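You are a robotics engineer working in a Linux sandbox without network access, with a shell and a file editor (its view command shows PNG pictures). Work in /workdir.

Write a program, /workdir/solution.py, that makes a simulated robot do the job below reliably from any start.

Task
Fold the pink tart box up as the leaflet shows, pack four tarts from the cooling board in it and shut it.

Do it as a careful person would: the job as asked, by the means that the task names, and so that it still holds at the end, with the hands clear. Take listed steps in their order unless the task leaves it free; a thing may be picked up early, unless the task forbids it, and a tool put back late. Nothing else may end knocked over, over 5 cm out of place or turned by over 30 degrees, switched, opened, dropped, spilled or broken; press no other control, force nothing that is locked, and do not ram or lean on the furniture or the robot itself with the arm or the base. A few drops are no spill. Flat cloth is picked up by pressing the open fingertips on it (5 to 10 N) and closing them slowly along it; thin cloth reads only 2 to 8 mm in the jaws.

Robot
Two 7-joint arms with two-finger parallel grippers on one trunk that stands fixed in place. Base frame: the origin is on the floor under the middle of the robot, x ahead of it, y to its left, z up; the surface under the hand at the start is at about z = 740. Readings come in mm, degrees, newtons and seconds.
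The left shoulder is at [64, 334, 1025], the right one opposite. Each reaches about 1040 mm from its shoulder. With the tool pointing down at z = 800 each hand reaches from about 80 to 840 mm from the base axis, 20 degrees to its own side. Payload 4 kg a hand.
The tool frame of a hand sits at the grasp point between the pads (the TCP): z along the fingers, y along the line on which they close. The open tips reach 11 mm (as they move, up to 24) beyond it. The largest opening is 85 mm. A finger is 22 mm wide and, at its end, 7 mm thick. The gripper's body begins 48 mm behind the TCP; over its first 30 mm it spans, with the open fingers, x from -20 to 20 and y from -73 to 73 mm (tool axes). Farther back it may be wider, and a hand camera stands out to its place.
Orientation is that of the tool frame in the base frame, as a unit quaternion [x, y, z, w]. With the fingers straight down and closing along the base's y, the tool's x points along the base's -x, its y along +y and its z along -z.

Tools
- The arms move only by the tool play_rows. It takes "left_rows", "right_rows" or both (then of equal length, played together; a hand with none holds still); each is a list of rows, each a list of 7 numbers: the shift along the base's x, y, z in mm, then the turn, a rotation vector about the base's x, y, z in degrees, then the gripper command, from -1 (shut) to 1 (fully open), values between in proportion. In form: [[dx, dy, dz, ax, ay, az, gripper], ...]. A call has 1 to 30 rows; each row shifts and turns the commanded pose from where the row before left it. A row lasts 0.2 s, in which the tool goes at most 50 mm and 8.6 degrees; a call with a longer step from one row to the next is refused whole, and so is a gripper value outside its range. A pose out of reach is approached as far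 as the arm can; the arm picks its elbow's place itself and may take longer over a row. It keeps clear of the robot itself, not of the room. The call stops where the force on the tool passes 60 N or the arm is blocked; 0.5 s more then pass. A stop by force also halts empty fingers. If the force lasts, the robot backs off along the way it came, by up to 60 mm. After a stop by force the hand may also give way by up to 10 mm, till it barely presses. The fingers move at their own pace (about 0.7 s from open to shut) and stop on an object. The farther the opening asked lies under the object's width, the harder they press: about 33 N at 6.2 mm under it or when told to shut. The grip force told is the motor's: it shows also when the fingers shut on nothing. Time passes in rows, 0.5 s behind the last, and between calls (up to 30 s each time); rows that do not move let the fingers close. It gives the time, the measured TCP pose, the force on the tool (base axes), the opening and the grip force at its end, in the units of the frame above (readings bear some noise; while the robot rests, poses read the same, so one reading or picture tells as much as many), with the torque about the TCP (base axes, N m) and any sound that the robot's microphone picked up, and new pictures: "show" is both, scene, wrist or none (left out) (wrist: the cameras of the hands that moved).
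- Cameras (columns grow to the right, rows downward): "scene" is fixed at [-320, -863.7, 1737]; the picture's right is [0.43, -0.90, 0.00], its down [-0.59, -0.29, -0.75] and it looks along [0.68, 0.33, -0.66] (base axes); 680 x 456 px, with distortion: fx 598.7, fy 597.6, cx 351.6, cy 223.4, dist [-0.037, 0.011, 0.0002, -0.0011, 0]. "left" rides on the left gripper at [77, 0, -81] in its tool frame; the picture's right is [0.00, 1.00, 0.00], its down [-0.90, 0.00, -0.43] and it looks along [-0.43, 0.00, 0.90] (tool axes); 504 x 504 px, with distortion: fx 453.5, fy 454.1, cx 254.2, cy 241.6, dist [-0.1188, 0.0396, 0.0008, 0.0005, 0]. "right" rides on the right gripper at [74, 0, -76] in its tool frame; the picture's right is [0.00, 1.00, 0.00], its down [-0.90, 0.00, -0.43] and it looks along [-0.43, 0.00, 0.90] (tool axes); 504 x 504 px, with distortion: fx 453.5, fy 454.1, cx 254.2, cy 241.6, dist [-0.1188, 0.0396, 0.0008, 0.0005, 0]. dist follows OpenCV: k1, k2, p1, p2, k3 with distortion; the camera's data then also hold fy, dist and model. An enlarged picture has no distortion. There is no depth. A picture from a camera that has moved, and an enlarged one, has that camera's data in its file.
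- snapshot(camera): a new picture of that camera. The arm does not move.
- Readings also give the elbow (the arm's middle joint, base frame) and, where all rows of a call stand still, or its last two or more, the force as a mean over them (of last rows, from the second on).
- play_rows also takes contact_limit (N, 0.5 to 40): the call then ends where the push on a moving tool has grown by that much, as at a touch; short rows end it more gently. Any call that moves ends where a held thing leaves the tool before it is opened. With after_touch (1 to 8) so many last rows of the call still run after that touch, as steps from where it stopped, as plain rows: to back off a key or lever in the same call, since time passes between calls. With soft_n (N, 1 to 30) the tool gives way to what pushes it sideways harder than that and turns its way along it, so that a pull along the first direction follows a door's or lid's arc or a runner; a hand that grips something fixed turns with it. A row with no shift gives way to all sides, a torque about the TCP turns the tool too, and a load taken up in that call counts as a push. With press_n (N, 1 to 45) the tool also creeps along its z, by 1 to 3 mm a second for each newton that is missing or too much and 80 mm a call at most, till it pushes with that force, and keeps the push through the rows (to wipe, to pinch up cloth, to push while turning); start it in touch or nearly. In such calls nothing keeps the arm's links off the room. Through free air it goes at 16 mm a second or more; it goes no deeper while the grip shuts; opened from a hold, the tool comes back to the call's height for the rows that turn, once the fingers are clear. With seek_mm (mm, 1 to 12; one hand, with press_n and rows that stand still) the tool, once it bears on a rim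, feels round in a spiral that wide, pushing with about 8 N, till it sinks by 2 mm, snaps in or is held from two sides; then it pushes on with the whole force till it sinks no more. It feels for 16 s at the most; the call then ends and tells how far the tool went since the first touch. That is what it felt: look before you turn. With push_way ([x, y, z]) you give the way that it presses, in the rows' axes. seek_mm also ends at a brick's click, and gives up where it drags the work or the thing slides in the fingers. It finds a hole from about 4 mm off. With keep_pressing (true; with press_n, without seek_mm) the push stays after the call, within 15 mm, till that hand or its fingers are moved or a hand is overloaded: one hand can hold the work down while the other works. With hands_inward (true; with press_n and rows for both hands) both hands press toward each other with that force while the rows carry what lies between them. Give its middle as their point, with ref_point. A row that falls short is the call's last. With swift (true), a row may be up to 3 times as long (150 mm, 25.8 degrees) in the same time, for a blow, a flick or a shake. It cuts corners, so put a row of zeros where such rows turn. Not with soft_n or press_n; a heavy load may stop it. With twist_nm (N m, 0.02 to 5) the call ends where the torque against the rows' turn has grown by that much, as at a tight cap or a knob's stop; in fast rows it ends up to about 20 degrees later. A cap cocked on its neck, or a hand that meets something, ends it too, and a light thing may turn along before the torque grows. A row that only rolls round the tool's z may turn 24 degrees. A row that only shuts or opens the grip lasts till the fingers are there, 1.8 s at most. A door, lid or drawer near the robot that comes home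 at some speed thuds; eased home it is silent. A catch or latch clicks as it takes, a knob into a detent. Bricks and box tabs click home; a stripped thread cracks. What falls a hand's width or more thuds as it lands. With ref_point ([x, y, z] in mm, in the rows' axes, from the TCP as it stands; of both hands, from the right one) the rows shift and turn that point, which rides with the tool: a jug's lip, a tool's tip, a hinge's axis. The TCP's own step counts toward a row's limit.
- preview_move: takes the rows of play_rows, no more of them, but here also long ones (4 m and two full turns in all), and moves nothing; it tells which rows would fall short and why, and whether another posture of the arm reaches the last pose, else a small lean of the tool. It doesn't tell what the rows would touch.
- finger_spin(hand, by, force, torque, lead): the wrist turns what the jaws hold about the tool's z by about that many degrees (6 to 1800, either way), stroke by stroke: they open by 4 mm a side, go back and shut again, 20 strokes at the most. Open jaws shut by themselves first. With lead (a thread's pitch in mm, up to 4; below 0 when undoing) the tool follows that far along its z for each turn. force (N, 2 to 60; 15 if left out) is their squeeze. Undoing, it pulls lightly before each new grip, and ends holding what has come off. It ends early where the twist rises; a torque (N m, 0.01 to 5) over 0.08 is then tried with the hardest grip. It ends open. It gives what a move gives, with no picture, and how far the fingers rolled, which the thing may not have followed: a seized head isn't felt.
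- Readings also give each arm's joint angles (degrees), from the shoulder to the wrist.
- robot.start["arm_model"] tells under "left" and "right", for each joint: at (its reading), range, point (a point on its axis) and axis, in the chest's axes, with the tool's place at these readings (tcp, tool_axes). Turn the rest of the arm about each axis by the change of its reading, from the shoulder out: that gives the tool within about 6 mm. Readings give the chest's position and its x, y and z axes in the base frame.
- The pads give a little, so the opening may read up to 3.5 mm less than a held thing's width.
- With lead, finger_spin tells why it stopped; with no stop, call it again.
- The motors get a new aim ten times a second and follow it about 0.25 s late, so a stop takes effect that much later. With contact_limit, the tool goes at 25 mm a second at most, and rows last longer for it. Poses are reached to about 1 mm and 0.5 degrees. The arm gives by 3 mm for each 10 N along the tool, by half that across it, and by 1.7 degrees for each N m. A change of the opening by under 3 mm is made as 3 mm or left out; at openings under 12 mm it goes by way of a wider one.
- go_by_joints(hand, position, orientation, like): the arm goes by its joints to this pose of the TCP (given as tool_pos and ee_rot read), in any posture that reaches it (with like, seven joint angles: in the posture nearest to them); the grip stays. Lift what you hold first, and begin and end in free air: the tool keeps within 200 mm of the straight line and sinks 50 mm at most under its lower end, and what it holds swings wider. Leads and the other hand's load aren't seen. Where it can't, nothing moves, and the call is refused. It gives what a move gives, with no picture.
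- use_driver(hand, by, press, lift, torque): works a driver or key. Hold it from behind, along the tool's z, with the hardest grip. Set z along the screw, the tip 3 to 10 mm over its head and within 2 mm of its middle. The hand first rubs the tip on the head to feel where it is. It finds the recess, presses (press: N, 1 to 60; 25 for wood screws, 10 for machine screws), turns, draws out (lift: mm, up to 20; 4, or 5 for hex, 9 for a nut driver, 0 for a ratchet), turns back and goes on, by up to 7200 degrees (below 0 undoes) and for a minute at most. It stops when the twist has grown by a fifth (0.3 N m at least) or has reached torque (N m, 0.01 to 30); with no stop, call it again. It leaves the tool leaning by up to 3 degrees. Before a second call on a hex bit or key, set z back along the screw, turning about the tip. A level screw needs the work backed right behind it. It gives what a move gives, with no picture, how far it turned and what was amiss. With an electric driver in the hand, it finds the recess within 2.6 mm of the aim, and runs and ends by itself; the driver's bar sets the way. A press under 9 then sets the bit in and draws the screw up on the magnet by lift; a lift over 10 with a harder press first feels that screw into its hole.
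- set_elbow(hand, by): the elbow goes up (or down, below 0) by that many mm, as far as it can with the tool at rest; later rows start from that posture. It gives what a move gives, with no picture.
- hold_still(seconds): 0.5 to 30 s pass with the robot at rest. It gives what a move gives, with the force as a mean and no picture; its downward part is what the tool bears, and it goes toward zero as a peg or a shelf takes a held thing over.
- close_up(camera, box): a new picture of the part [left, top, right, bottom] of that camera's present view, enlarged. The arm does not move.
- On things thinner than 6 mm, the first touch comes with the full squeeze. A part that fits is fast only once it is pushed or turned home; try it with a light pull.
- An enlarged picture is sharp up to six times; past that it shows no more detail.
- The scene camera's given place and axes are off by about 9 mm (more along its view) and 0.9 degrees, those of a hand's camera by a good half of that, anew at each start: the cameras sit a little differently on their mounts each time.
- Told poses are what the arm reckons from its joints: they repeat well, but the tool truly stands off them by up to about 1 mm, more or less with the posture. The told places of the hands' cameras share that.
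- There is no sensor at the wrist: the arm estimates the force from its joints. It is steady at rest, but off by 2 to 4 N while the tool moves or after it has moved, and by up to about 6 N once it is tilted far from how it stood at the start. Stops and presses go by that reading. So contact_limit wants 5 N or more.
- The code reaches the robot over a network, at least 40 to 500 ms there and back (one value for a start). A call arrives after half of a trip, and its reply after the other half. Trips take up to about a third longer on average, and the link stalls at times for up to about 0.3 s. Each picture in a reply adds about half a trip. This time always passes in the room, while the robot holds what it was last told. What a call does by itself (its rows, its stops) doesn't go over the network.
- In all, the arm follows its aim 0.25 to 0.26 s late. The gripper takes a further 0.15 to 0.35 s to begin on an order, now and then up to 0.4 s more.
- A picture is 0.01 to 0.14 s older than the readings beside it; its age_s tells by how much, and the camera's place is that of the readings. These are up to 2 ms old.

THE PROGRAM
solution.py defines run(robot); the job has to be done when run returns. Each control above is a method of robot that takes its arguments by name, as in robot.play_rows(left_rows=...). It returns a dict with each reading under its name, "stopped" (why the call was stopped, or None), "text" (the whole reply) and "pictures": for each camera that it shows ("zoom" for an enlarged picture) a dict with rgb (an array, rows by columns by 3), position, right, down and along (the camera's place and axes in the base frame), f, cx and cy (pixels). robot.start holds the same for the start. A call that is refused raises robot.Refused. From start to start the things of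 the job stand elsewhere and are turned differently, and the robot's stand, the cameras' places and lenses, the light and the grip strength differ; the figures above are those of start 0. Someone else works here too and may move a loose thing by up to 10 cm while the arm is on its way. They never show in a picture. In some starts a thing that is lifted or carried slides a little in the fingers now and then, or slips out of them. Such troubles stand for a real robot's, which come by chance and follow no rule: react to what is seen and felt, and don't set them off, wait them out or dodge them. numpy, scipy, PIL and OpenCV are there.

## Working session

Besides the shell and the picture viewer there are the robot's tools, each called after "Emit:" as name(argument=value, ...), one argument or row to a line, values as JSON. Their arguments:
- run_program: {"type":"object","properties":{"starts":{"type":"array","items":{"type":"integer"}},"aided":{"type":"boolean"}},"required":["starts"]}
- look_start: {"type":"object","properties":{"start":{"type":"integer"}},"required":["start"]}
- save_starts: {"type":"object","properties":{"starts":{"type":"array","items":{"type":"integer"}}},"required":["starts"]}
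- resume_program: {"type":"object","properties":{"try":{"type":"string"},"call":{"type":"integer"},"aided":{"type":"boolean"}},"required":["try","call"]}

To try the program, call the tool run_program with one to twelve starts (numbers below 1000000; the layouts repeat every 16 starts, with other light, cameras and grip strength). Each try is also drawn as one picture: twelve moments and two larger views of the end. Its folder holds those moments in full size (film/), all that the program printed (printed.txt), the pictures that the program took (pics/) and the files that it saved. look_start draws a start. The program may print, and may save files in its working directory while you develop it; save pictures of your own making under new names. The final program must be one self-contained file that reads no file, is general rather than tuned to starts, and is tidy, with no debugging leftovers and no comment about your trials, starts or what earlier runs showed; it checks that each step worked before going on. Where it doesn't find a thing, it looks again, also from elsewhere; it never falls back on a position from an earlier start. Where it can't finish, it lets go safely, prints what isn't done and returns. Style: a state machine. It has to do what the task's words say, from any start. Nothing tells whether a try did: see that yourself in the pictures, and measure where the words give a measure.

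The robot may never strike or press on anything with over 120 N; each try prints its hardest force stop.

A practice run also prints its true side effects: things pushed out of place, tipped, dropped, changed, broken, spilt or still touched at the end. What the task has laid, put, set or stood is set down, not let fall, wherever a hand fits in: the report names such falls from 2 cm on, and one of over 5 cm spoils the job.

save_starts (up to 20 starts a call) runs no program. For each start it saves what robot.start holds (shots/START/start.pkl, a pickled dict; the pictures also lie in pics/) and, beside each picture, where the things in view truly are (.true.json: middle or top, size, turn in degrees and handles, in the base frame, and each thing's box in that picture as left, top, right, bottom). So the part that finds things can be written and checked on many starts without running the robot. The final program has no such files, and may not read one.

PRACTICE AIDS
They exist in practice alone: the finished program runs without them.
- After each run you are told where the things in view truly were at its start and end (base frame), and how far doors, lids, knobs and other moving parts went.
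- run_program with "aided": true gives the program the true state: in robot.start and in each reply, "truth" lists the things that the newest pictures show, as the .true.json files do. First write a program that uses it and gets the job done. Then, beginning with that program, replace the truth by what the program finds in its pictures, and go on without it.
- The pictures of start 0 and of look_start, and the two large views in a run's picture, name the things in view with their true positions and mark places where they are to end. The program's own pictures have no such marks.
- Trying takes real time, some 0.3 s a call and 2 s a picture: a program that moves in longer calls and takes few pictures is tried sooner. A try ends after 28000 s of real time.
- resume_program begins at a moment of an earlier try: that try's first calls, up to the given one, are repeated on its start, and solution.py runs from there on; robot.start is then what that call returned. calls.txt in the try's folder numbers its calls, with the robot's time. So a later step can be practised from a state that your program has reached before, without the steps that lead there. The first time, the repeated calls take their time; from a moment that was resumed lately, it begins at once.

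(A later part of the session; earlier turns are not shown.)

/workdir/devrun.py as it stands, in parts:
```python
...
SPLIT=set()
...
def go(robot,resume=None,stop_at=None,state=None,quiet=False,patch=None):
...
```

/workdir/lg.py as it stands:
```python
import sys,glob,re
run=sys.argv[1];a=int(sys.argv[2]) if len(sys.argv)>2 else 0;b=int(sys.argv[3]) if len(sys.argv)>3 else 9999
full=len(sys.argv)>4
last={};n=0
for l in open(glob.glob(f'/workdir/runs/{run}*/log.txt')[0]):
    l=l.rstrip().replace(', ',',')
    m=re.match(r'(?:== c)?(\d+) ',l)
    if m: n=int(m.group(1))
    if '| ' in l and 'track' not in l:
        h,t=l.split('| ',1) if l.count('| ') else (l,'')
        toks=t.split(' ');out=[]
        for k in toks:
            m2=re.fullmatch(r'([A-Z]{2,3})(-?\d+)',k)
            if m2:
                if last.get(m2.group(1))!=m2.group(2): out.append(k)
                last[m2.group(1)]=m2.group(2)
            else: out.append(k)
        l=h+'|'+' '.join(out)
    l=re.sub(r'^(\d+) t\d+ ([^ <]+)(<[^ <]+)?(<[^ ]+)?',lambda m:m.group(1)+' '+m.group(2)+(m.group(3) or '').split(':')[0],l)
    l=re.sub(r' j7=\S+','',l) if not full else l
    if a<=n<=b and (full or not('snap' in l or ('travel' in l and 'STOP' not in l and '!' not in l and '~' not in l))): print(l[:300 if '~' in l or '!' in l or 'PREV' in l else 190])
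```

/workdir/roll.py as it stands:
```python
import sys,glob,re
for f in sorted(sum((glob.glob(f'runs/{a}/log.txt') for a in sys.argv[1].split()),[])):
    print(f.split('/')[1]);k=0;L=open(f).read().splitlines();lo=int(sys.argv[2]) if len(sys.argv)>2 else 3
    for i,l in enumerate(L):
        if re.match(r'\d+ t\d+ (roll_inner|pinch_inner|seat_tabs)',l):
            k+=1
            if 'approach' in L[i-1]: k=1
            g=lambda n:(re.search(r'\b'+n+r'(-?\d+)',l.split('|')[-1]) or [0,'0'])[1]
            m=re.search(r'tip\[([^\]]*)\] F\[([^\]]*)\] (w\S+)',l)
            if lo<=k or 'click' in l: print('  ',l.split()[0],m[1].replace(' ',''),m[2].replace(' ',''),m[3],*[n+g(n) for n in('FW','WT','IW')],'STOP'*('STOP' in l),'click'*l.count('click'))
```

```bash
cd /workdir && python roll.py "080_start48 080_start63 080_start53 080_start55" 2 | cut -c1-110; python roll.py 080_start50 2 | sed -n 19,38p
```

```text
080_start48
   192 8.8,-66.2,53.1 1.1,-0.9,0.8 w49.5g0.2 FW91 WT57 IW12  
   193 8.7,-64.0,39.6 0.7,-0.6,2.5 w43.2g1.0 FW91 WT90 IW12  
   194 8.2,-67.2,30.9 1.5,-1.4,5.9 w31.7g1.3 FW91 WT98 IW29  
   195 8.6,-70.9,21.5 -0.1,-2.3,3.6 w24.4g2.4 FW91 WT98 IW53  
   196 9.0,-74.5,22.0 -2.1,-1.0,0.2 w18.8g29.4 FW89 WT86 IW76  
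   197 9.2,-77.1,23.1 1.0,-2.9,0.7 w13.5g32.8 FW89 WT73 IW98  
   198 9.2,-77.4,23.3 0.5,2.2,-0.5 w12.9g33.1 FW89 WT69 IW105  
   199 9.4,-78.7,23.1 -2.0,0.6,1.4 w9.2g32.5 FW90 WT70 IW110  
   200 10.1,-78.7,21.7 0.7,-0.9,-1.4 w15.2g0.0 FW90 WT76 IW103  
   201 10.1,-79.2,12.9 0.1,-0.8,-0.1 w15.2g0.1 FW90 WT76 IW102  
   202 9.9,-78.8,13.1 2.0,-0.3,1.0 w9.2g33.0 FW90 WT77 IW103  
   203 10.1,-78.9,13.1 -0.1,0.6,-1.4 w13.2g0.0 FW90 WT78 IW101  
   204 30.8,-78.9,83.4 0.8,0.5,-0.4 w35.3g0.2 FW90 WT78 IW101  
   206 -9.9,-77.5,53.8 0.5,-0.4,-1.2 w0.0g24.7 FW89 WT83 IW96  clickclick
   207 -11.1,-77.1,51.8 6.6,-0.9,13.5 w0.0g22.8 FW91 WT83 IW96  
080_start53
   199 9.1,-65.5,51.6 -1.0,0.4,3.4 w48.9g0.4 FW91 WT59 IW12  
   200 9.3,-63.4,38.1 -0.2,1.8,4.9 w42.3g0.1 FW91 WT93 IW12  
   201 8.4,-66.5,28.3 -1.2,4.3,6.2 w30.9g1.0 FW91 WT98 IW33  
   202 8.3,-69.6,21.4 -0.2,4.0,6.9 w24.3g1.6 FW91 WT98 IW52  
   203 9.2,-73.3,22.3 -2.8,5.3,1.8 w18.3g30.6 FW89 WT87 IW75  
   204 9.2,-76.0,23.0 -2.8,3.9,1.5 w13.5g40.5 FW89 WT73 IW98  
   205 9.2,-76.4,23.2 -2.6,8.1,2.0 w12.3g40.8 FW89 WT69 IW106  
   206 9.3,-77.6,23.3 -3.0,4.1,2.8 w9.3g29.3 FW90 WT71 IW110  
   207 9.1,-77.5,23.4 1.1,2.2,1.9 w15.3g0.2 FW90 WT75 IW104  
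   208 9.6,-79.1,12.7 -0.2,3.1,0.2 w15.3g0.0 FW90 WT76 IW103  
   209 9.8,-77.9,13.1 -1.6,5.7,0.7 w9.3g40.6 FW90 WT77 IW103  
   210 9.6,-78.4,12.9 -0.3,2.4,0.3 w13.2g0.1 FW90 WT78 IW101  
   211 29.9,-78.0,83.4 0.7,2.5,0.1 w35.1g0.1 FW90 WT78 IW101  
   213 -9.9,-77.1,52.5 0.6,3.0,-0.4 w0.0g31.8 FW89 WT81 IW98  clickclick
   214 -10.5,-76.6,51.1 8.1,4.2,13.9 w0.0g30.7 FW89 WT81 IW98  
080_start55
   254 9.9,-64.8,51.9 -0.4,-5.6,2.4 w49.6g0.5 FW91 WT59 IW12  
   255 9.5,-63.6,39.2 0.8,-4.2,6.8 w42.4g1.0 FW91 WT89 IW14  
   256 8.6,-67.2,30.5 0.4,-1.1,7.6 w30.8g2.2 FW91 WT98 IW30  
   257 8.3,-71.2,23.2 0.2,-2.3,7.1 w22.8g3.5 FW91 WT98 IW54  
   258 9.1,-73.4,23.6 -2.2,-1.5,3.2 w19.2g32.1 FW89 WT92 IW67  
   259 9.1,-76.2,24.8 -2.9,-2.0,4.4 w14.8g35.0 FW89 WT78 IW90  
   260 9.4,-76.9,25.1 -2.3,1.3,4.0 w12.8g35.1 FW89 WT71 IW102  
   261 9.1,-78.0,25.2 -4.2,-1.6,4.3 w9.2g34.3 FW90 WT70 IW110  
   262 9.5,-78.0,25.5 -2.2,-1.5,-0.3 w15.2g0.1 FW90 WT75 IW104  
   263 10.9,-78.2,12.6 -1.6,-0.9,2.6 w15.2g0.2 FW90 WT76 IW103  
   264 10.9,-78.0,12.1 -3.0,-1.1,1.4 w9.2g35.4 FW90 WT78 IW103  
   265 10.6,-78.7,12.6 -0.6,-1.6,1.5 w13.2g0.1 FW90 WT78 IW101  
   266 31.3,-78.4,83.8 -2.1,0.8,0.7 w35.2g0.0 FW90 WT78 IW101  
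   268 -9.9,-77.3,53.3 -1.4,-1.7,0.8 w0.0g27.0 FW89 WT83 IW96  clickclick
   269 -11.7,-76.6,51.6 6.6,-2.8,14.6 w0.0g25.1 FW91 WT83 IW96  
080_start63
   226 10.3,-65.1,50.6 -0.5,-1.6,1.5 w49.6g0.2 FW91 WT61 IW12  
   227 10.2,-64.1,38.0 -0.8,-0.4,4.2 w41.4g2.1 FW91 WT92 IW13  
   228 10.5,-67.6,26.2 -0.0,1.0,3.1 w31.8g2.1 FW91 WT98 IW36  
   229 10.3,-71.8,19.8 -0.7,-0.6,5.3 w23.3g4.1 FW91 WT98 IW56  
   230 10.8,-75.1,21.5 -1.9,1.2,-0.7 w17.8g25.9 FW89 WT82 IW82  
   231 11.1,-77.9,22.4 -2.1,-1.7,-0.6 w12.9g33.0 FW89 WT72 IW102  
   232 11.2,-77.8,22.7 0.5,5.3,2.1 w12.9g32.8 FW89 WT69 IW105  
   233 11.0,-79.0,22.8 -0.4,3.7,2.5 w9.2g29.8 FW90 WT70 IW110  
   234 10.4,-78.6,22.1 -0.5,2.1,-0.1 w15.2g0.0 FW90 WT76 IW103  
   235 11.2,-78.7,12.9 1.0,2.4,-0.1 w15.2g0.0 FW90 WT76 IW102  
   236 10.8,-79.3,12.4 1.5,1.9,0.1 w9.2g33.0 FW90 WT78 IW103  
   237 11.2,-79.2,12.8 0.1,3.0,-0.7 w13.3g0.0 FW90 WT78 IW101  
   238 31.6,-79.0,84.2 0.1,2.3,-1.2 w35.1g0.0 FW90 WT78 IW101  
   241 -9.6,-77.8,52.3 -0.7,2.9,-1.3 w0.0g24.9 FW89 WT81 IW98  clickclick
   242 -10.5,-77.7,51.3 2.7,1.1,14.9 w0.0g23.3 FW90 WT82 IW97  
   266 10.4,-63.9,35.5 -2.1,0.9,0.3 w42.4g1.3 FW88 WT39 IW77  
   267 10.8,-69.1,23.5 0.7,-1.0,-1.0 w29.2g2.3 FW88 WT42 IW104  
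   268 10.5,-71.5,15.3 0.1,4.1,0.0 w24.4g2.1 FW88 WT46 IW111 STOP 
   269 10.5,-78.0,20.3 0.3,-0.9,-2.4 w9.2g36.6 FW91 WT57 IW122  
   270 10.5,-77.4,20.8 -3.4,-0.4,-3.1 w10.7g36.7 FW90 WT56 IW121  
   271 10.4,-77.2,21.3 -3.2,3.4,-4.6 w12.8g36.5 FW90 WT51 IW122  
   272 10.7,-78.1,21.0 -1.3,1.5,-3.5 w9.2g36.9 FW91 WT59 IW120  
   273 10.8,-76.8,22.0 -2.0,3.2,-0.1 w15.1g1.7 FW89 WT57 IW112  
   274 10.8,-78.2,14.0 -1.9,1.7,0.6 w15.1g0.4 FW90 WT57 IW117  
   275 10.6,-78.5,13.0 0.0,2.5,-1.3 w9.2g37.1 FW91 WT58 IW121  
   276 10.7,-78.5,12.6 -1.2,2.1,-1.7 w13.2g1.5 FW90 WT58 IW118  
   277 31.6,-79.1,83.8 -1.8,2.1,-0.3 w35.3g0.1 FW52 WT36 IW72  
   280 -9.5,-77.0,52.9 -1.6,1.9,1.3 w0.0g27.7 FW53 WT40 IW81  
   281 -9.1,-75.7,50.4 1.2,2.3,12.7 w0.0g26.9 FW54 WT40 IW84  
   303 10.6,-65.7,48.7 -0.5,0.7,-1.0 w48.1g1.5 FW85 WT36 IW72  
   304 11.1,-64.2,34.9 -1.6,0.1,0.0 w42.0g0.4 FW86 WT39 IW79  
   305 11.5,-68.5,24.1 -0.7,0.6,1.6 w32.3g0.9 FW86 WT46 IW97 STOP 
   306 10.3,-71.9,17.2 -0.7,1.3,1.0 w22.5g0.1 FW89 WT51 IW108  
   307 11.0,-77.6,20.2 2.2,-2.5,0.5 w9.2g36.9 FW91 WT57 IW122  
   308 11.1,-76.9,20.7 -0.9,0.7,-6.1 w10.7g37.0 FW90 WT56 IW121  
```

```bash
cd /workdir && sed -n 1,200p clear.py | head -60; grep -h "overfold.*lift_from_below.* L22" runs/072_start39/log.txt runs/066_start23/log.txt runs/080_start55/log.txt runs/061_start7/log.txt | cut -c1-210; grep -h "press_down.*hold" runs/072_start39/log.txt runs/080_start55/log.txt | grep fold_right_side | cut -c1-210; grep "^==" runs/080_start55/log.txt | head -6 | cut -c1-120
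```

```text
# dev only: rough clearance between the arms
from core import *
def hand_pts(w):
    S=[];h=w/2;tip=tip_length(min(w,85))
    for back in np.arange(4,90,6):
        outer=np.interp(back,(0,37,51,88),(8+h,13+h,30+h*.8,62+h*.26))
        for y in np.arange(outer-7,max(h,0)-1 if back<60 else -1,-9):
            for s in(-1,1):
                for x in((-5,5) if back<45 else(-12,12)): S.append((x,s*y,tip-back,7))
    for z in np.arange(-85,-310,-25): S.append((0,0,z,40 if z>-160 else 44))
    S+=[(75,0,-78,18),(55,0,-90,14),(60,0,-175,22),(-48,10,-85,13),(-48,-10,-85,13),(-48,10,-115,13),(-48,-10,-115,13)]
    return np.array(S,float)
def links(start,side,q):
    m=start['arm_model'][side];P=np.array(m['point'],float);A=np.array(m['axis'],float)
    for i in range(7):
        R=turn(A[i]*(q[i]-m['at'][i]));P[i+1:]=(P[i+1:]-P[i])@R.T+P[i];A[i+1:]=A[i+1:]@R.T
    P=P+start['chest position'];S=[]
    for a,b,r in((0,1,47),(1,3,46),(3,5,42)):
        S+=[(*(P[a]+(P[b]-P[a])*t),r) for t in np.linspace(0,1,12)]
    return np.array(S)
def place(H,pos,ax): return np.c_[H[:,:3]@ax.T+pos,H[:,3]]
def gap(A,B):
    D=np.linalg.norm(A[:,None,:3]-B[None,:,:3],axis=2)-A[:,None,3]-B[None,:,3]
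    i,j=np.unravel_index(D.argmin(),D.shape);return D[i,j],i,j
def report(start,before,after,k):
    out=[];Q=lambda r,h:(vec(*r[h+'_tool_pos']),Rotation.from_quat(r[h+'_ee_rot']).as_matrix())
    H={h:hand_pts(after[h+'_width']) for h in('left','right')}
    for h,o in(('left','right'),('right','left')):
        if h+'_rows' not in k: continue
        other=place(H[o],*Q(after,o));pos,ax=Q(before,h);best=(999,)
        for n,row in enumerate(k[h+'_rows']):
            pos=pos+row[:3];ax=turn(row[3:6])@ax
            g,i,j=gap(place(H[h],pos,ax),other)
            if g<best[0]: best=(g,n,H[h][i,:3].round().astype(int).tolist(),H[o][j,:3].round().astype(int).tolist())
        if best[0]<14: out.append('HANDS %.0f row%d %s %s'%best)
        La={s:links(start,s,after[s+'_joint angles']) for s in H};Ha={s:place(H[s],*Q(after,s)) for s in H}
        g=min(gap(La[h],La[o])[0],gap(La[h],Ha[o])[0],gap(Ha[h],La[o])[0])
        if g<50: out.append('ARMS %.0f'%g)
    return out
from scipy.spatial import cKDTree
_C=Card()
_g=np.array([(x,y,1.5) for x in np.arange(-122,123,4.) for y in np.arange(-178,315,4.)]);_l=_C.label_at(_g)
_P=np.vstack([_g[_l>0],_C.points*(1,1,0)+(0,0,1.5)]);_O=np.r_[_l[_l>0]-1,_C.owner].astype(int)
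def card_gap(state,before,after,k):
    "least gap between the moving hand and the card model along the rows"
    ax,sh=Card.placements(state);T=cKDTree(np.einsum('nij,nj->ni',ax[_O],_P)+sh[_O]);best=(999,)
    for h in('left','right'):
        if h+'_rows' not in k: continue
        pos,R=vec(*before[h+'_tool_pos']),Rotation.from_quat(before[h+'_ee_rot']).as_matrix();Hs=[hand_pts(before[h+'_width']),hand_pts(after[h+'_width'])]
        for n,row in enumerate(k[h+'_rows']):
            for _ in range(4):
                pos=pos+np.array(row[:3])/4;R=turn(np.array(row[3:6])/4)@R
                for H in Hs:
                    Q=place(H,pos,R);d,i=T.query(Q[:,:3]);d=d-Q[:,3]-1.5;j=d.argmin()
                    if d[j]<best[0]: best=(d[j],n,list(PANELS)[_O[i[j]]],H[j,:3].round().astype(int).tolist())
    return best
81 t161 overfold:1213<lift_from_below:1253<fold:1236 L22 tip[39.1, -8.5, 32.1] F[12.9, 0.2, 7.6] w0.0g16.3 j7=57/61/-21/86/121/34/-125,el490 | box[-3.2, 0.3] -1.1 RS142 RBE-15 RFE-15
362 t771 overfold:1213<lift_from_below:1253<fold:1236 L22 tip[41.7, 197.3, 25.3] F[8.2, 2.3, 2.4] w0.0g21.1 j7=66/66/-16/71/134/10/-122,el455 | box[-1.4, 0.6] -0.0 FW89 WT85 IW94 BW5 FL62 LS90 LBE92 LFE90 LW97 
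86 t159 overfold:1210<lift_from_below:1250<fold:1233 L22 tip[39.9, -8.3, 31.7] F[15.1, -3.8, 10.5] w0.0g26.7 j7=58/60/-17/88/125/32/-131,el499 | box[-2.6, 0.4] 0.1 RS143 RBE-16 RFE-16
81 t163 overfold:1217<lift_from_below:1258<fold:1240 L22 tip[38.3, -8.7, 38.4] F[1.0, -1.8, 1.8] w0.0g25.3 j7=62/59/-12/87/121/30/-132,el503 | box[-11.0, 2.0] -0.6 RS128 STOP stopped in row 22 (right hand): the
77 t148 overfold:1203<lift_from_below:1241<fold:1224 L22 tip[39.8, -9.6, 32.0] F[13.4, -2.8, 6.6] w0.0g20.1 j7=83/60/25/88/-16/-10/-17,el490 | box[-1.9, 0.2] -0.5 RS143 RBE-16 RFE-16
73 t146 press_down:1196<hold:1183<fold_right_side:1538 R6 tip[-14.4, 19.6, 4.0] F[7.1, 4.6, 35.7] w0.0g16.3 j7=-13/40/5/110/-12/37/-20,el606 | box[-0.7, -0.3] -0.1 
74 t148 press_down:1198<hold:1183<fold_right_side:1538 R3 tip[-14.4, 19.6, 3.9] F[3.8, 2.5, 34.0] w0.0g15.7 j7=-12/40/5/111/-12/36/-20,el607 | box[-0.7, -0.3] -0.1 
72 t146 press_down:1200<hold:1187<fold_right_side:1552 R6 tip[-14.4, 19.3, 3.9] F[8.5, 4.3, 35.1] w0.0g24.7 j7=-6/41/13/109/-19/39/-12,el602 | box[0.5, 0.7] 0.4 
73 t148 press_down:1202<hold:1187<fold_right_side:1552 R3 tip[-14.4, 19.2, 3.9] F[4.7, 0.8, 32.6] w0.0g24.8 j7=-6/41/13/110/-20/38/-11,el604 | box[0.5, 0.7] 0.4 
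93 t190 press_down:1200<hold:1187<fold_right_side:1552 R6 tip[-14.4, 19.7, 3.7] F[8.1, 4.9, 34.0] w0.0g24.8 j7=-8/42/12/107/-18/40/-13,el599 | box[-0.1, 0.8] 0.3 RS69
94 t191 press_down:1202<hold:1187<fold_right_side:1552 R3 tip[-14.5, 19.7, 3.7] F[5.4, 2.0, 33.5] w0.0g25.5 j7=-8/41/12/108/-18/39/-13,el600 | box[-0.1, 0.8] 0.3 RS69
== c0 t0 find_box err[636.0, -464.0, 0.0] 134.0   | 
== c2 t5 survey err[-11.6, 5.1, 0.0] 2.0   | 
== c25 t49 place_box err[1.1, 0.5, 0.6] 0.1  edge 229,224 | 
== c52 t105 calibrate err[0.9, 0.8, 0.6] 0.4  edge 39,41 | 
== c65 t132 fold_right_side err[0.7, 0.8, 0.6] 0.4  edge 38,41 | 
== c86 t172 fold_right_side err[-11.7, 1.3, 0.6] -0.6 RS0/69 edge 39,41 | RS69
```

```bash
cd /workdir && cat > solution.py <<'E'
import sys;sys.path.insert(0,'/workdir')
import devrun
from devrun import *
def run(robot):
    devrun.SPLIT.add('overfold')
    inner=robot.play_rows
    class R:
        Refused=robot.Refused;start=robot.start
        def __getattr__(s,n): return getattr(robot,n)
        def play_rows(s,**k):
            r=inner(**k)
            if len(k.get('left_rows',[]))==2 and r['left_tool_pos'][2]<830:
                print(np.round(r['left_force']).tolist(),np.round(r['right_force']).tolist(),r['right_tool_pos'],r['right_elbow'],r['left_elbow'],(r['stopped'] or '')[:40],file=open('f.txt','a'))
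                if np.linalg.norm(r['right_force'][:2])>12 or r['stopped']: robot.snapshot(camera='scene')
            return r
    go(R(),resume=('080_start55',65),stop_at='fold_left_side',quiet=True)
E
```

```text
(no output)
```

Emit:
resume_program(
  try="080_start55",
  call=65,
  aided=true,
)

```text
start 55: the program ran to its end; ended at 183 s after 38 calls; force stops 0; side effects: tart box is still touched; picture: runs/081_start55/film.png
truly, at the start (base frame, mm): pink tart box middle [636.0, -464.0, 741.0], turned 134.0 degrees; tart middle [897.0, -195.0, 759.0], turned 99.0 degrees; pink tart box inside top [635.0, -465.0, 743.0], turned 134.0 degrees; tart middle [733.0, -220.0, 759.0], turned 173.0 degrees; tart middle [815.0, -207.0, 759.0], turned 136.0 degrees; tart middle [651.0, -232.0, 759.0], turned -150.0 degrees; pink tart box right back ear middle [494.0, -465.0, 741.0], turned to 0.0 degrees (shut 90.0, open 0.0); pink tart box right side middle [568.0, -393.0, 741.0], turned to 0.0 degrees (shut 90.0, open 0.0); pink tart box back wall middle [561.0, -536.0, 741.0], turned to -0.0 degrees (shut 90.0, open 0.0); pink tart box right lid wing middle [427.0, -542.0, 741.0], turned to 0.0 degrees (shut 90.0, open 0.0); pink tart box lid middle [491.0, -604.0, 741.0], turned to 0.0 degrees (shut 90.0, open 0.0); pink tart box right front ear middle [644.0, -321.0, 741.0], turned to -0.0 degrees (shut 90.0, open 0.0); pink tart box left back ear middle [630.0, -606.0, 741.0], turned to 0.0 degrees (shut 90.0, open 0.0); pink tart box front wall middle [710.0, -393.0, 741.0], turned to -0.0 degrees (shut 90.0, open 0.0); pink tart box left side middle [704.0, -535.0, 741.0], turned to 0.0 degrees (shut 90.0, open 0.0); pink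 tart box left lid wing middle [550.0, -669.0, 741.0], turned to 0.0 degrees (shut 90.0, open 0.0)
truly, at the end (base frame, mm): pink tart box middle [452.0, -388.0, 741.0], turned 135.0 degrees; tart middle [897.0, -195.0, 759.0], turned 99.0 degrees; pink tart box inside top [451.0, -389.0, 743.0], turned 135.0 degrees; tart middle [733.0, -220.0, 759.0], turned 173.0 degrees; tart middle [815.0, -207.0, 759.0], turned 136.0 degrees; tart middle [651.0, -232.0, 759.0], turned -150.0 degrees; pink tart box left side middle [522.0, -457.0, 742.0], turned to 0.3 degrees (shut 90.0, open 0.0); pink tart box back wall middle [380.0, -461.0, 741.0], turned to 0.2 degrees (shut 90.0, open 0.0); pink tart box right side middle [398.0, -334.0, 763.0], turned to 91.0 degrees (shut 90.0, open 0.0); pink tart box left back ear middle [450.0, -529.0, 742.0], turned to 0.1 degrees (shut 90.0, open 0.0); pink tart box front wall middle [525.0, -314.0, 741.0], turned to 0.0 degrees (shut 90.0, open 0.0); pink tart box right back ear middle [319.0, -395.0, 763.0], turned to -31.6 degrees (shut 90.0, open 0.0); pink tart box left front ear middle [596.0, -382.0, 742.0], turned to 0.0 degrees (shut 90.0, open 0.0); pink tart box wall top middle [542.0, -297.0, 742.0], turned to -0.0 degrees (shut 90.0, open 0.0); pink tart box right front ear middle [459.0, -252.0, 763.0], turned to -31.5 degrees (shut 90.0, open 0.0); pink tart box inner wall middle [560.0, -279.0, 742.0], turned to -0.0 degrees (shut 90.0, open 0.0)
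truly, parts that move: pink tart box right back ear turns from 90 (shut) to 0 (open) degrees: 0 at the start, -61.6 to 0 on the way, -31.6 at the end; pink tart box right side turns from 90 (shut) to 0 (open) degrees: 0 at the start, 0 to 155.4 on the way, 91 at the end; pink tart box back wall turns from 90 (shut) to 0 (open) degrees: -0 at the start, -0 to 0.2 on the way, 0.2 at the end; pink tart box right lid wing turns from 90 (shut) to 0 (open) degrees: 0 at the start, 0 to 0 on the way, 0 at the end; pink tart box lid turns from 90 (shut) to 0 (open) degrees: 0 at the start, 0 to 0 on the way, 0 at the end; pink tart box right front ear turns from 90 (shut) to 0 (open) degrees: -0 at the start, -61.7 to -0 on the way, -31.5 at the end; pink tart box left back ear turns from 90 (shut) to 0 (open) degrees: 0 at the start, 0 to 0.1 on the way, 0.1 at the end; pink tart box front wall turns from 90 (shut) to 0 (open) degrees: -0 at the start, -0 to -0 on the way, 0 at the end
end c103 t183 real 30s err[0.3, 1.2, 0.6] -0.3 RBE-28/-32 | RS91 RBE-32 RFE-32
```

```bash
cd /workdir && cat runs/081_start55/f.txt; python lg.py 081 78 100 | cut -c1-170
```

```text
[3.0, 2.0, 1.0] [-5.0, 0.0, 34.0] [450.0, -411.8, 767.3] [333.0, -365.1, 1343.0] [232.0, 8.0, 1233.9] 
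[3.0, 2.0, -1.0] [-4.0, 0.0, 34.0] [450.0, -411.9, 767.3] [333.0, -365.1, 1343.0] [240.0, 8.2, 1227.1] 
[1.0, 3.0, -5.0] [-5.0, 0.0, 34.0] [450.0, -411.9, 767.3] [333.0, -365.1, 1343.0] [234.9, 12.0, 1239.0] 
[-1.0, 6.0, -3.0] [-5.0, 0.0, 34.0] [450.1, -411.9, 767.3] [333.0, -365.1, 1343.0] [231.8, 17.1, 1248.0] 
[-3.0, 6.0, -4.0] [-4.0, 0.0, 34.0] [450.1, -411.9, 767.3] [333.0, -365.1, 1343.0] [231.0, 20.9, 1252.9] 
[-2.0, 5.0, -5.0] [-4.0, 0.0, 34.0] [450.1, -411.9, 767.3] [333.0, -365.1, 1343.0] [231.0, 22.0, 1254.9] 
[-2.0, 5.0, -2.0] [-4.0, 0.0, 34.0] [450.2, -412.0, 767.3] [333.0, -365.1, 1343.0] [231.9, 22.9, 1255.0] 
[-2.0, 4.0, -2.0] [-5.0, 0.0, 34.0] [450.2, -412.0, 767.3] [333.1, -366.1, 1343.1] [230.1, 19.9, 1252.9] 
[-1.0, 5.0, 1.0] [-4.0, 0.0, 34.0] [450.2, -412.0, 767.3] [333.1, -366.1, 1343.1] [231.0, 18.0, 1249.9] 
[-1.0, 3.0, 1.0] [-4.0, 0.0, 34.0] [450.3, -412.0, 767.3] [333.1, -366.1, 1343.1] [232.2, 15.9, 1247.0] 
[-4.0, 9.0, 4.0] [-4.0, 0.0, 34.0] [450.3, -412.1, 767.3] [333.1, -366.1, 1343.1] [233.0, 15.1, 1243.9] 
[-6.0, 12.0, 9.0] [-4.0, -0.0, 33.0] [450.5, -412.2, 767.3] [333.1, -366.1, 1343.1] [234.1, 13.0, 1239.9] 
[1.0, 0.0, 3.0] [-3.0, -0.0, 33.0] [451.7, -413.3, 767.5] [333.1, -366.1, 1343.1] [232.1, 17.2, 1247.0] 
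[3.0, 1.0, -0.0] [-3.0, -0.0, 33.0] [451.7, -413.3, 767.5] [333.1, -366.1, 1343.1] [231.1, 21.9, 1255.0] 
79 lift_from_below:1255<fold L2 tip[147.8,-10.0,-10.3] F[-0.6,-3.2,1.2] w0.0g27.4 |box[0.8,1.2] 0.4
80 touches:724<lift_from_below L1 tip[116.8,-9.9,-23.5] F[-0.4,-2.4,1.5] w0.0g27.2 |box[0.8,1.2] 0.4
81 overfold:1217<lift_from_below L2 tip[120.6,-9.9,-12.1] F[-0.7,-3.5,-0.9] w0.0g27.1 |box[0.8,1.2] 0.4 RS2
82 overfold:1217<lift_from_below L2 tip[120.7,-10.1,-0.7] F[1.2,-3.2,-4.8] w0.0g24.8 |box[0.8,1.2] 0.4 RS15
83 overfold:1217<lift_from_below L2 tip[115.6,-10.0,11.6] F[4.8,-3.2,-2.6] w0.0g24.9 |box[0.1,0.5] 0.4 RS33
84 overfold:1217<lift_from_below L2 tip[109.2,-9.9,19.7] F[5.9,-1.9,-4.5] w0.0g25.3 |box[0.1,0.5] 0.4 RS48
85 overfold:1217<lift_from_below L2 tip[100.7,-10.0,26.2] F[4.6,-2.2,-4.9] w0.0g25.1 |box[0.1,0.5] 0.4 RS64
86 overfold:1217<lift_from_below L2 tip[90.2,-10.1,29.8] F[5.1,-2.6,-2.4] w0.0g24.7 |box[0.1,0.5] 0.4 RS81
87 overfold:1217<lift_from_below L2 tip[79.8,-9.3,31.3] F[4.7,-1.6,-2.1] w0.0g25.1 |box[0.1,0.5] -0.6 RS97
88 overfold:1217<lift_from_below L2 tip[69.4,-9.0,31.0] F[3.8,-2.9,0.9] w0.0g24.6 |box[0.1,0.5] -0.6 RS112
89 overfold:1217<lift_from_below L2 tip[52.8,-8.4,34.6] F[3.0,-1.2,1.1] w0.0g24.8 |box[0.1,0.5] -0.6 RS127
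90 overfold:1217<lift_from_below L2 tip[43.1,-8.6,35.1] F[8.7,-3.5,4.4] w0.0g25.3 |box[0.1,0.5] -0.6 RS138 RBE-6 RFE-6
91 overfold:1217<lift_from_below L2 tip[39.2,-8.5,32.5] F[13.1,-4.2,8.6] w0.0g24.7 |box[-0.6,1.2] -0.6 RS144 RBE-19 RFE-19
92 overfold:1220<lift_from_below L3 tip[34.9,-8.5,30.1] F[13.9,-3.3,10.8] w0.0g25.0 |box[-2.0,1.2] -0.6 RS150 RBE-39 RFE-39
93 overfold:1220<lift_from_below L3 tip[31.6,-8.1,27.8] F[7.9,-1.3,7.5] w0.0g24.9 |box[-2.0,1.2] -0.6 RS155 RBE-60 RFE-60
94 overfold:1220<lift_from_below L3 tip[31.3,-8.1,27.8] F[5.7,-1.3,6.6] w0.0g24.6 |box[-2.0,1.2] -0.6 RBE-62 RFE-62
95 overfold:1220<lift_from_below L3 tip[31.6,-7.8,28.5] F[4.0,-0.3,5.0] w0.0g24.6 |box[-2.0,1.2] -0.6 RS154 RBE-60 RFE-60
96 wait:648<overfold L0 tip[31.5,-7.8,28.5] F[3.9,-0.2,5.1] w0.0g25.0 R0 tip[-16.6,19.4,3.9] F[2.2,2.6,32.5] w0.0g24.9 |box[-2.0,1.2] -0.6 RBE-59 RFE-59
97 overfold:1223<lift_from_below L2 tip[64.5,-9.4,30.1] F[-0.9,-0.9,2.9] w0.0g24.6 |box[-2.0,1.2] -0.6 RS116 RBE-32 RFE-32
98 overfold:1223<lift_from_below L2 tip[88.4,-9.8,30.3] F[-1.4,-3.2,-0.5] w0.0g27.0 |box[-2.0,1.2] -0.6 RS91
99 overfold:1223<lift_from_below L2 tip[113.7,-10.2,79.2] F[-2.1,-0.8,-0.6] w0.0g27.1 |box[-2.0,1.2] -0.6
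100 rise:810<look L2 tip[113.2,-10.0,114.0] F[-1.4,-1.6,0.9] w0.0g27.4 |box[-2.0,1.2] -0.6
```

```bash
cd /workdir && grep -n "OVERHANG_EDGE\|self.goal\|self.frame" src/*.py | cut -c1-190; cat dry.py | head -70
```

```text
src/b_sight.py:310:        self.frame = self.find_edge(pictures, valid, plain)
src/b_sight.py:312:        coloured &= self.frame.from_base(grid)[..., 0] < -5
src/b_sight.py:344:        local = self.ground.from_base(self.frame.to_base(points))[..., :2]
src/d_push.py:5:OVERHANG_EDGE = 40.0
src/d_push.py:30:        self.goal = self.choose_goal()
src/d_push.py:35:        middles = (self.place[0].imag + shifts) * 1j - OVERHANG_EDGE
src/d_push.py:68:        astray = np.maximum(np.abs(middle.imag - self.goal) - 8, 0)
src/d_push.py:69:        return np.sqrt((middle.real + OVERHANG_EDGE) ** 2 + (160 * yaw) ** 2 + (0.7 * astray) ** 2)
src/e_job.py:186:        return all(abs(self.edge_at(y) - OVERHANG_EDGE) < tolerance for y in (-130, 130))
# offline dry run: strain and hand clearance for a range of shoulder places
from dv import *
import core,clear,collections
D=pickle.load(open('shots/0/start.pkl','rb'))
VERB=len(sys.argv)>1
class Fake:
    class Refused(Exception): pass
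    def __init__(s): s.start={k:v for k,v in D.items() if k!='pictures'};s.r={k:v for k,v in s.start.items()};s.rep=collections.defaultdict(lambda:[999,0,999,999,0,999,999,999]);s.job=None
    def out(s): return {**s.r,'text':'heard: click, click','stopped':None}
    def play_rows(s,**k):
        fr=sys._getframe(1);names=[]
        while fr:
            if fr.f_code.co_filename.endswith('core.py') and fr.f_code.co_name not in('move','step','run','fold','approach'):
                names.append(fr.f_code.co_name+(':'+fr.f_locals['name'] if isinstance(fr.f_locals.get('name'),str) else ''))
            fr=fr.f_back
        key='/'.join(names[::-1][:2])
        for h,o in(('left','right'),('right','left')):
            if h+'_rows' not in k: continue
            arm=getattr(s.job,h)
            Q=lambda h:(vec(*s.r[h+'_tool_pos']),Rotation.from_quat(s.r[h+'_ee_rot']).as_matrix())
            other=clear.place(clear.hand_pts(s.r[o+'_width']),*Q(o));pos,ax=Q(h);R=s.rep[key+' '+h[0]]
            if names[0]=='travel':
                g=clear.card_gap(s.job.state,s.r,{h+'_width':(k[h+'_rows'][-1][6]+1)*42.6},k);R[5]=min(R[5],g[0])
                if g[0]<12 and VERB: print('   card',key,h,g)
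            for row in k[h+'_rows']:
                pos=pos+row[:3];ax=turn(row[3:6])@ax;w=(row[6]+1)*42.6
                wr=pos-ax[:,2]*WRIST;d=np.linalg.norm(wr-arm.shoulder)
                R[0]=min(R[0],d);R[1]=max(R[1],d);R[2]=min(R[2],clear.gap(clear.place(clear.hand_pts(w),pos,ax),other)[0]);R[3]=min(R[3],np.linalg.norm((wr-arm.other.shoulder)[:2]))
                H=clear.place(clear.hand_pts(w),pos,ax);R[6]=min(R[6],(np.linalg.norm(np.maximum(np.c_[H[:,0]-165,np.abs(H[:,1])-460,H[:,2]-740],0),axis=1)-H[:,3]).min())
                R[7]=min(R[7],np.linalg.norm(wr-arm.other.links(),axis=1).min())
            if w<3 and names[0]=='shut_lid' and h=='left': w=9
            s.r[h+'_tool_pos']=pos.tolist();s.r[h+'_ee_rot']=Rotation.from_matrix(ax).as_quat().tolist();s.r[h+'_width']=w
            s.job.readings.update(s.r);q=min(arm.postures(),key=lambda a:np.abs(a[[4,6]]).max());s.r[h+'_joint angles']=q.tolist();R[4]=max(R[4],abs(q[5]));s.r[h+'_elbow']=(arm.shoulder+turn(UP*-q[0])@turn((0,q[1],0))@vec(0,0,UPPER_ARM)).tolist()
        return s.out()
    def hold_still(s,**k): return s.out()
    set_elbow=go_by_joints=hold_still
    def preview_move(s,**k): return {'text':''}
class Dry(Job):
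    def picture(s,c): return None
    def touch_table(s,f,pose): s.right.move(f,[pose]);return 0
    def edge_at(s,y): return 40
def one(yaw,d,sft):
    f=Fake();j=Dry(f);f.job=j;B=Frame((0,0,740),yaw);o=j.left.shoulder-B.axes@vec(d,sft,0)
    j.state.update(x=o[0],y=o[1],yaw=yaw);j.sight.track=lambda v:True;j.table=1
    j.stand_aside();j.park(j.right);j.park(j.left);f.rep.clear()
    inner=Arm.move
    st='fold_right_side'
    while st!='check_box':
        if st=='fold_left_side': j.state.update({n:-30 for n in HINGES if 'ear' in n})
        if st in('fold_left_side','fold_lid'):
            lb=j.lift_by_edge
            j.lift_by_edge=lambda r,n,a,p:(Job.lift_by_edge(j,r,n,a,p),Job.lift_by_edge(j,r,n,20,p))
        st=j.step(st)
    j.state.update({'back wall':36,'lid':0});j.park(j.left);j.shut_lid();j.park(j.right);j.look(j.left,0)
    return f.rep
if __name__=='__main__':
    np.set_printoptions(precision=0)
    for name,cases in(('diag',[(135,730,-90),(135,730,-160),(135,785,-227),(135,785,-90),(135,844,-120)]),('square',[(180,481,-300)])):
        reps=[one(*c) for c in cases];print(name)
        for k in reps[0]:
            A=np.array([r[k] for r in reps if k in r]);v=[A[:,0].min(),A[:,1].max(),A[:,2].min(),A[:,3].min(),A[:,4].max(),A[:,5].min(),A[:,6].min(),A[:,7].min()]
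            if v[0]<262 or v[1]>712 or v[2]<22 or v[3]<140 or v[4]>108 or v[5]<14 or v[6]<25 or v[7]<140: print('  ',k,'span %.0f..%.0f hands %.0f column %.0f j6 %.0f card %.0f plate %.0f link %.0f'%tuple(v))
```

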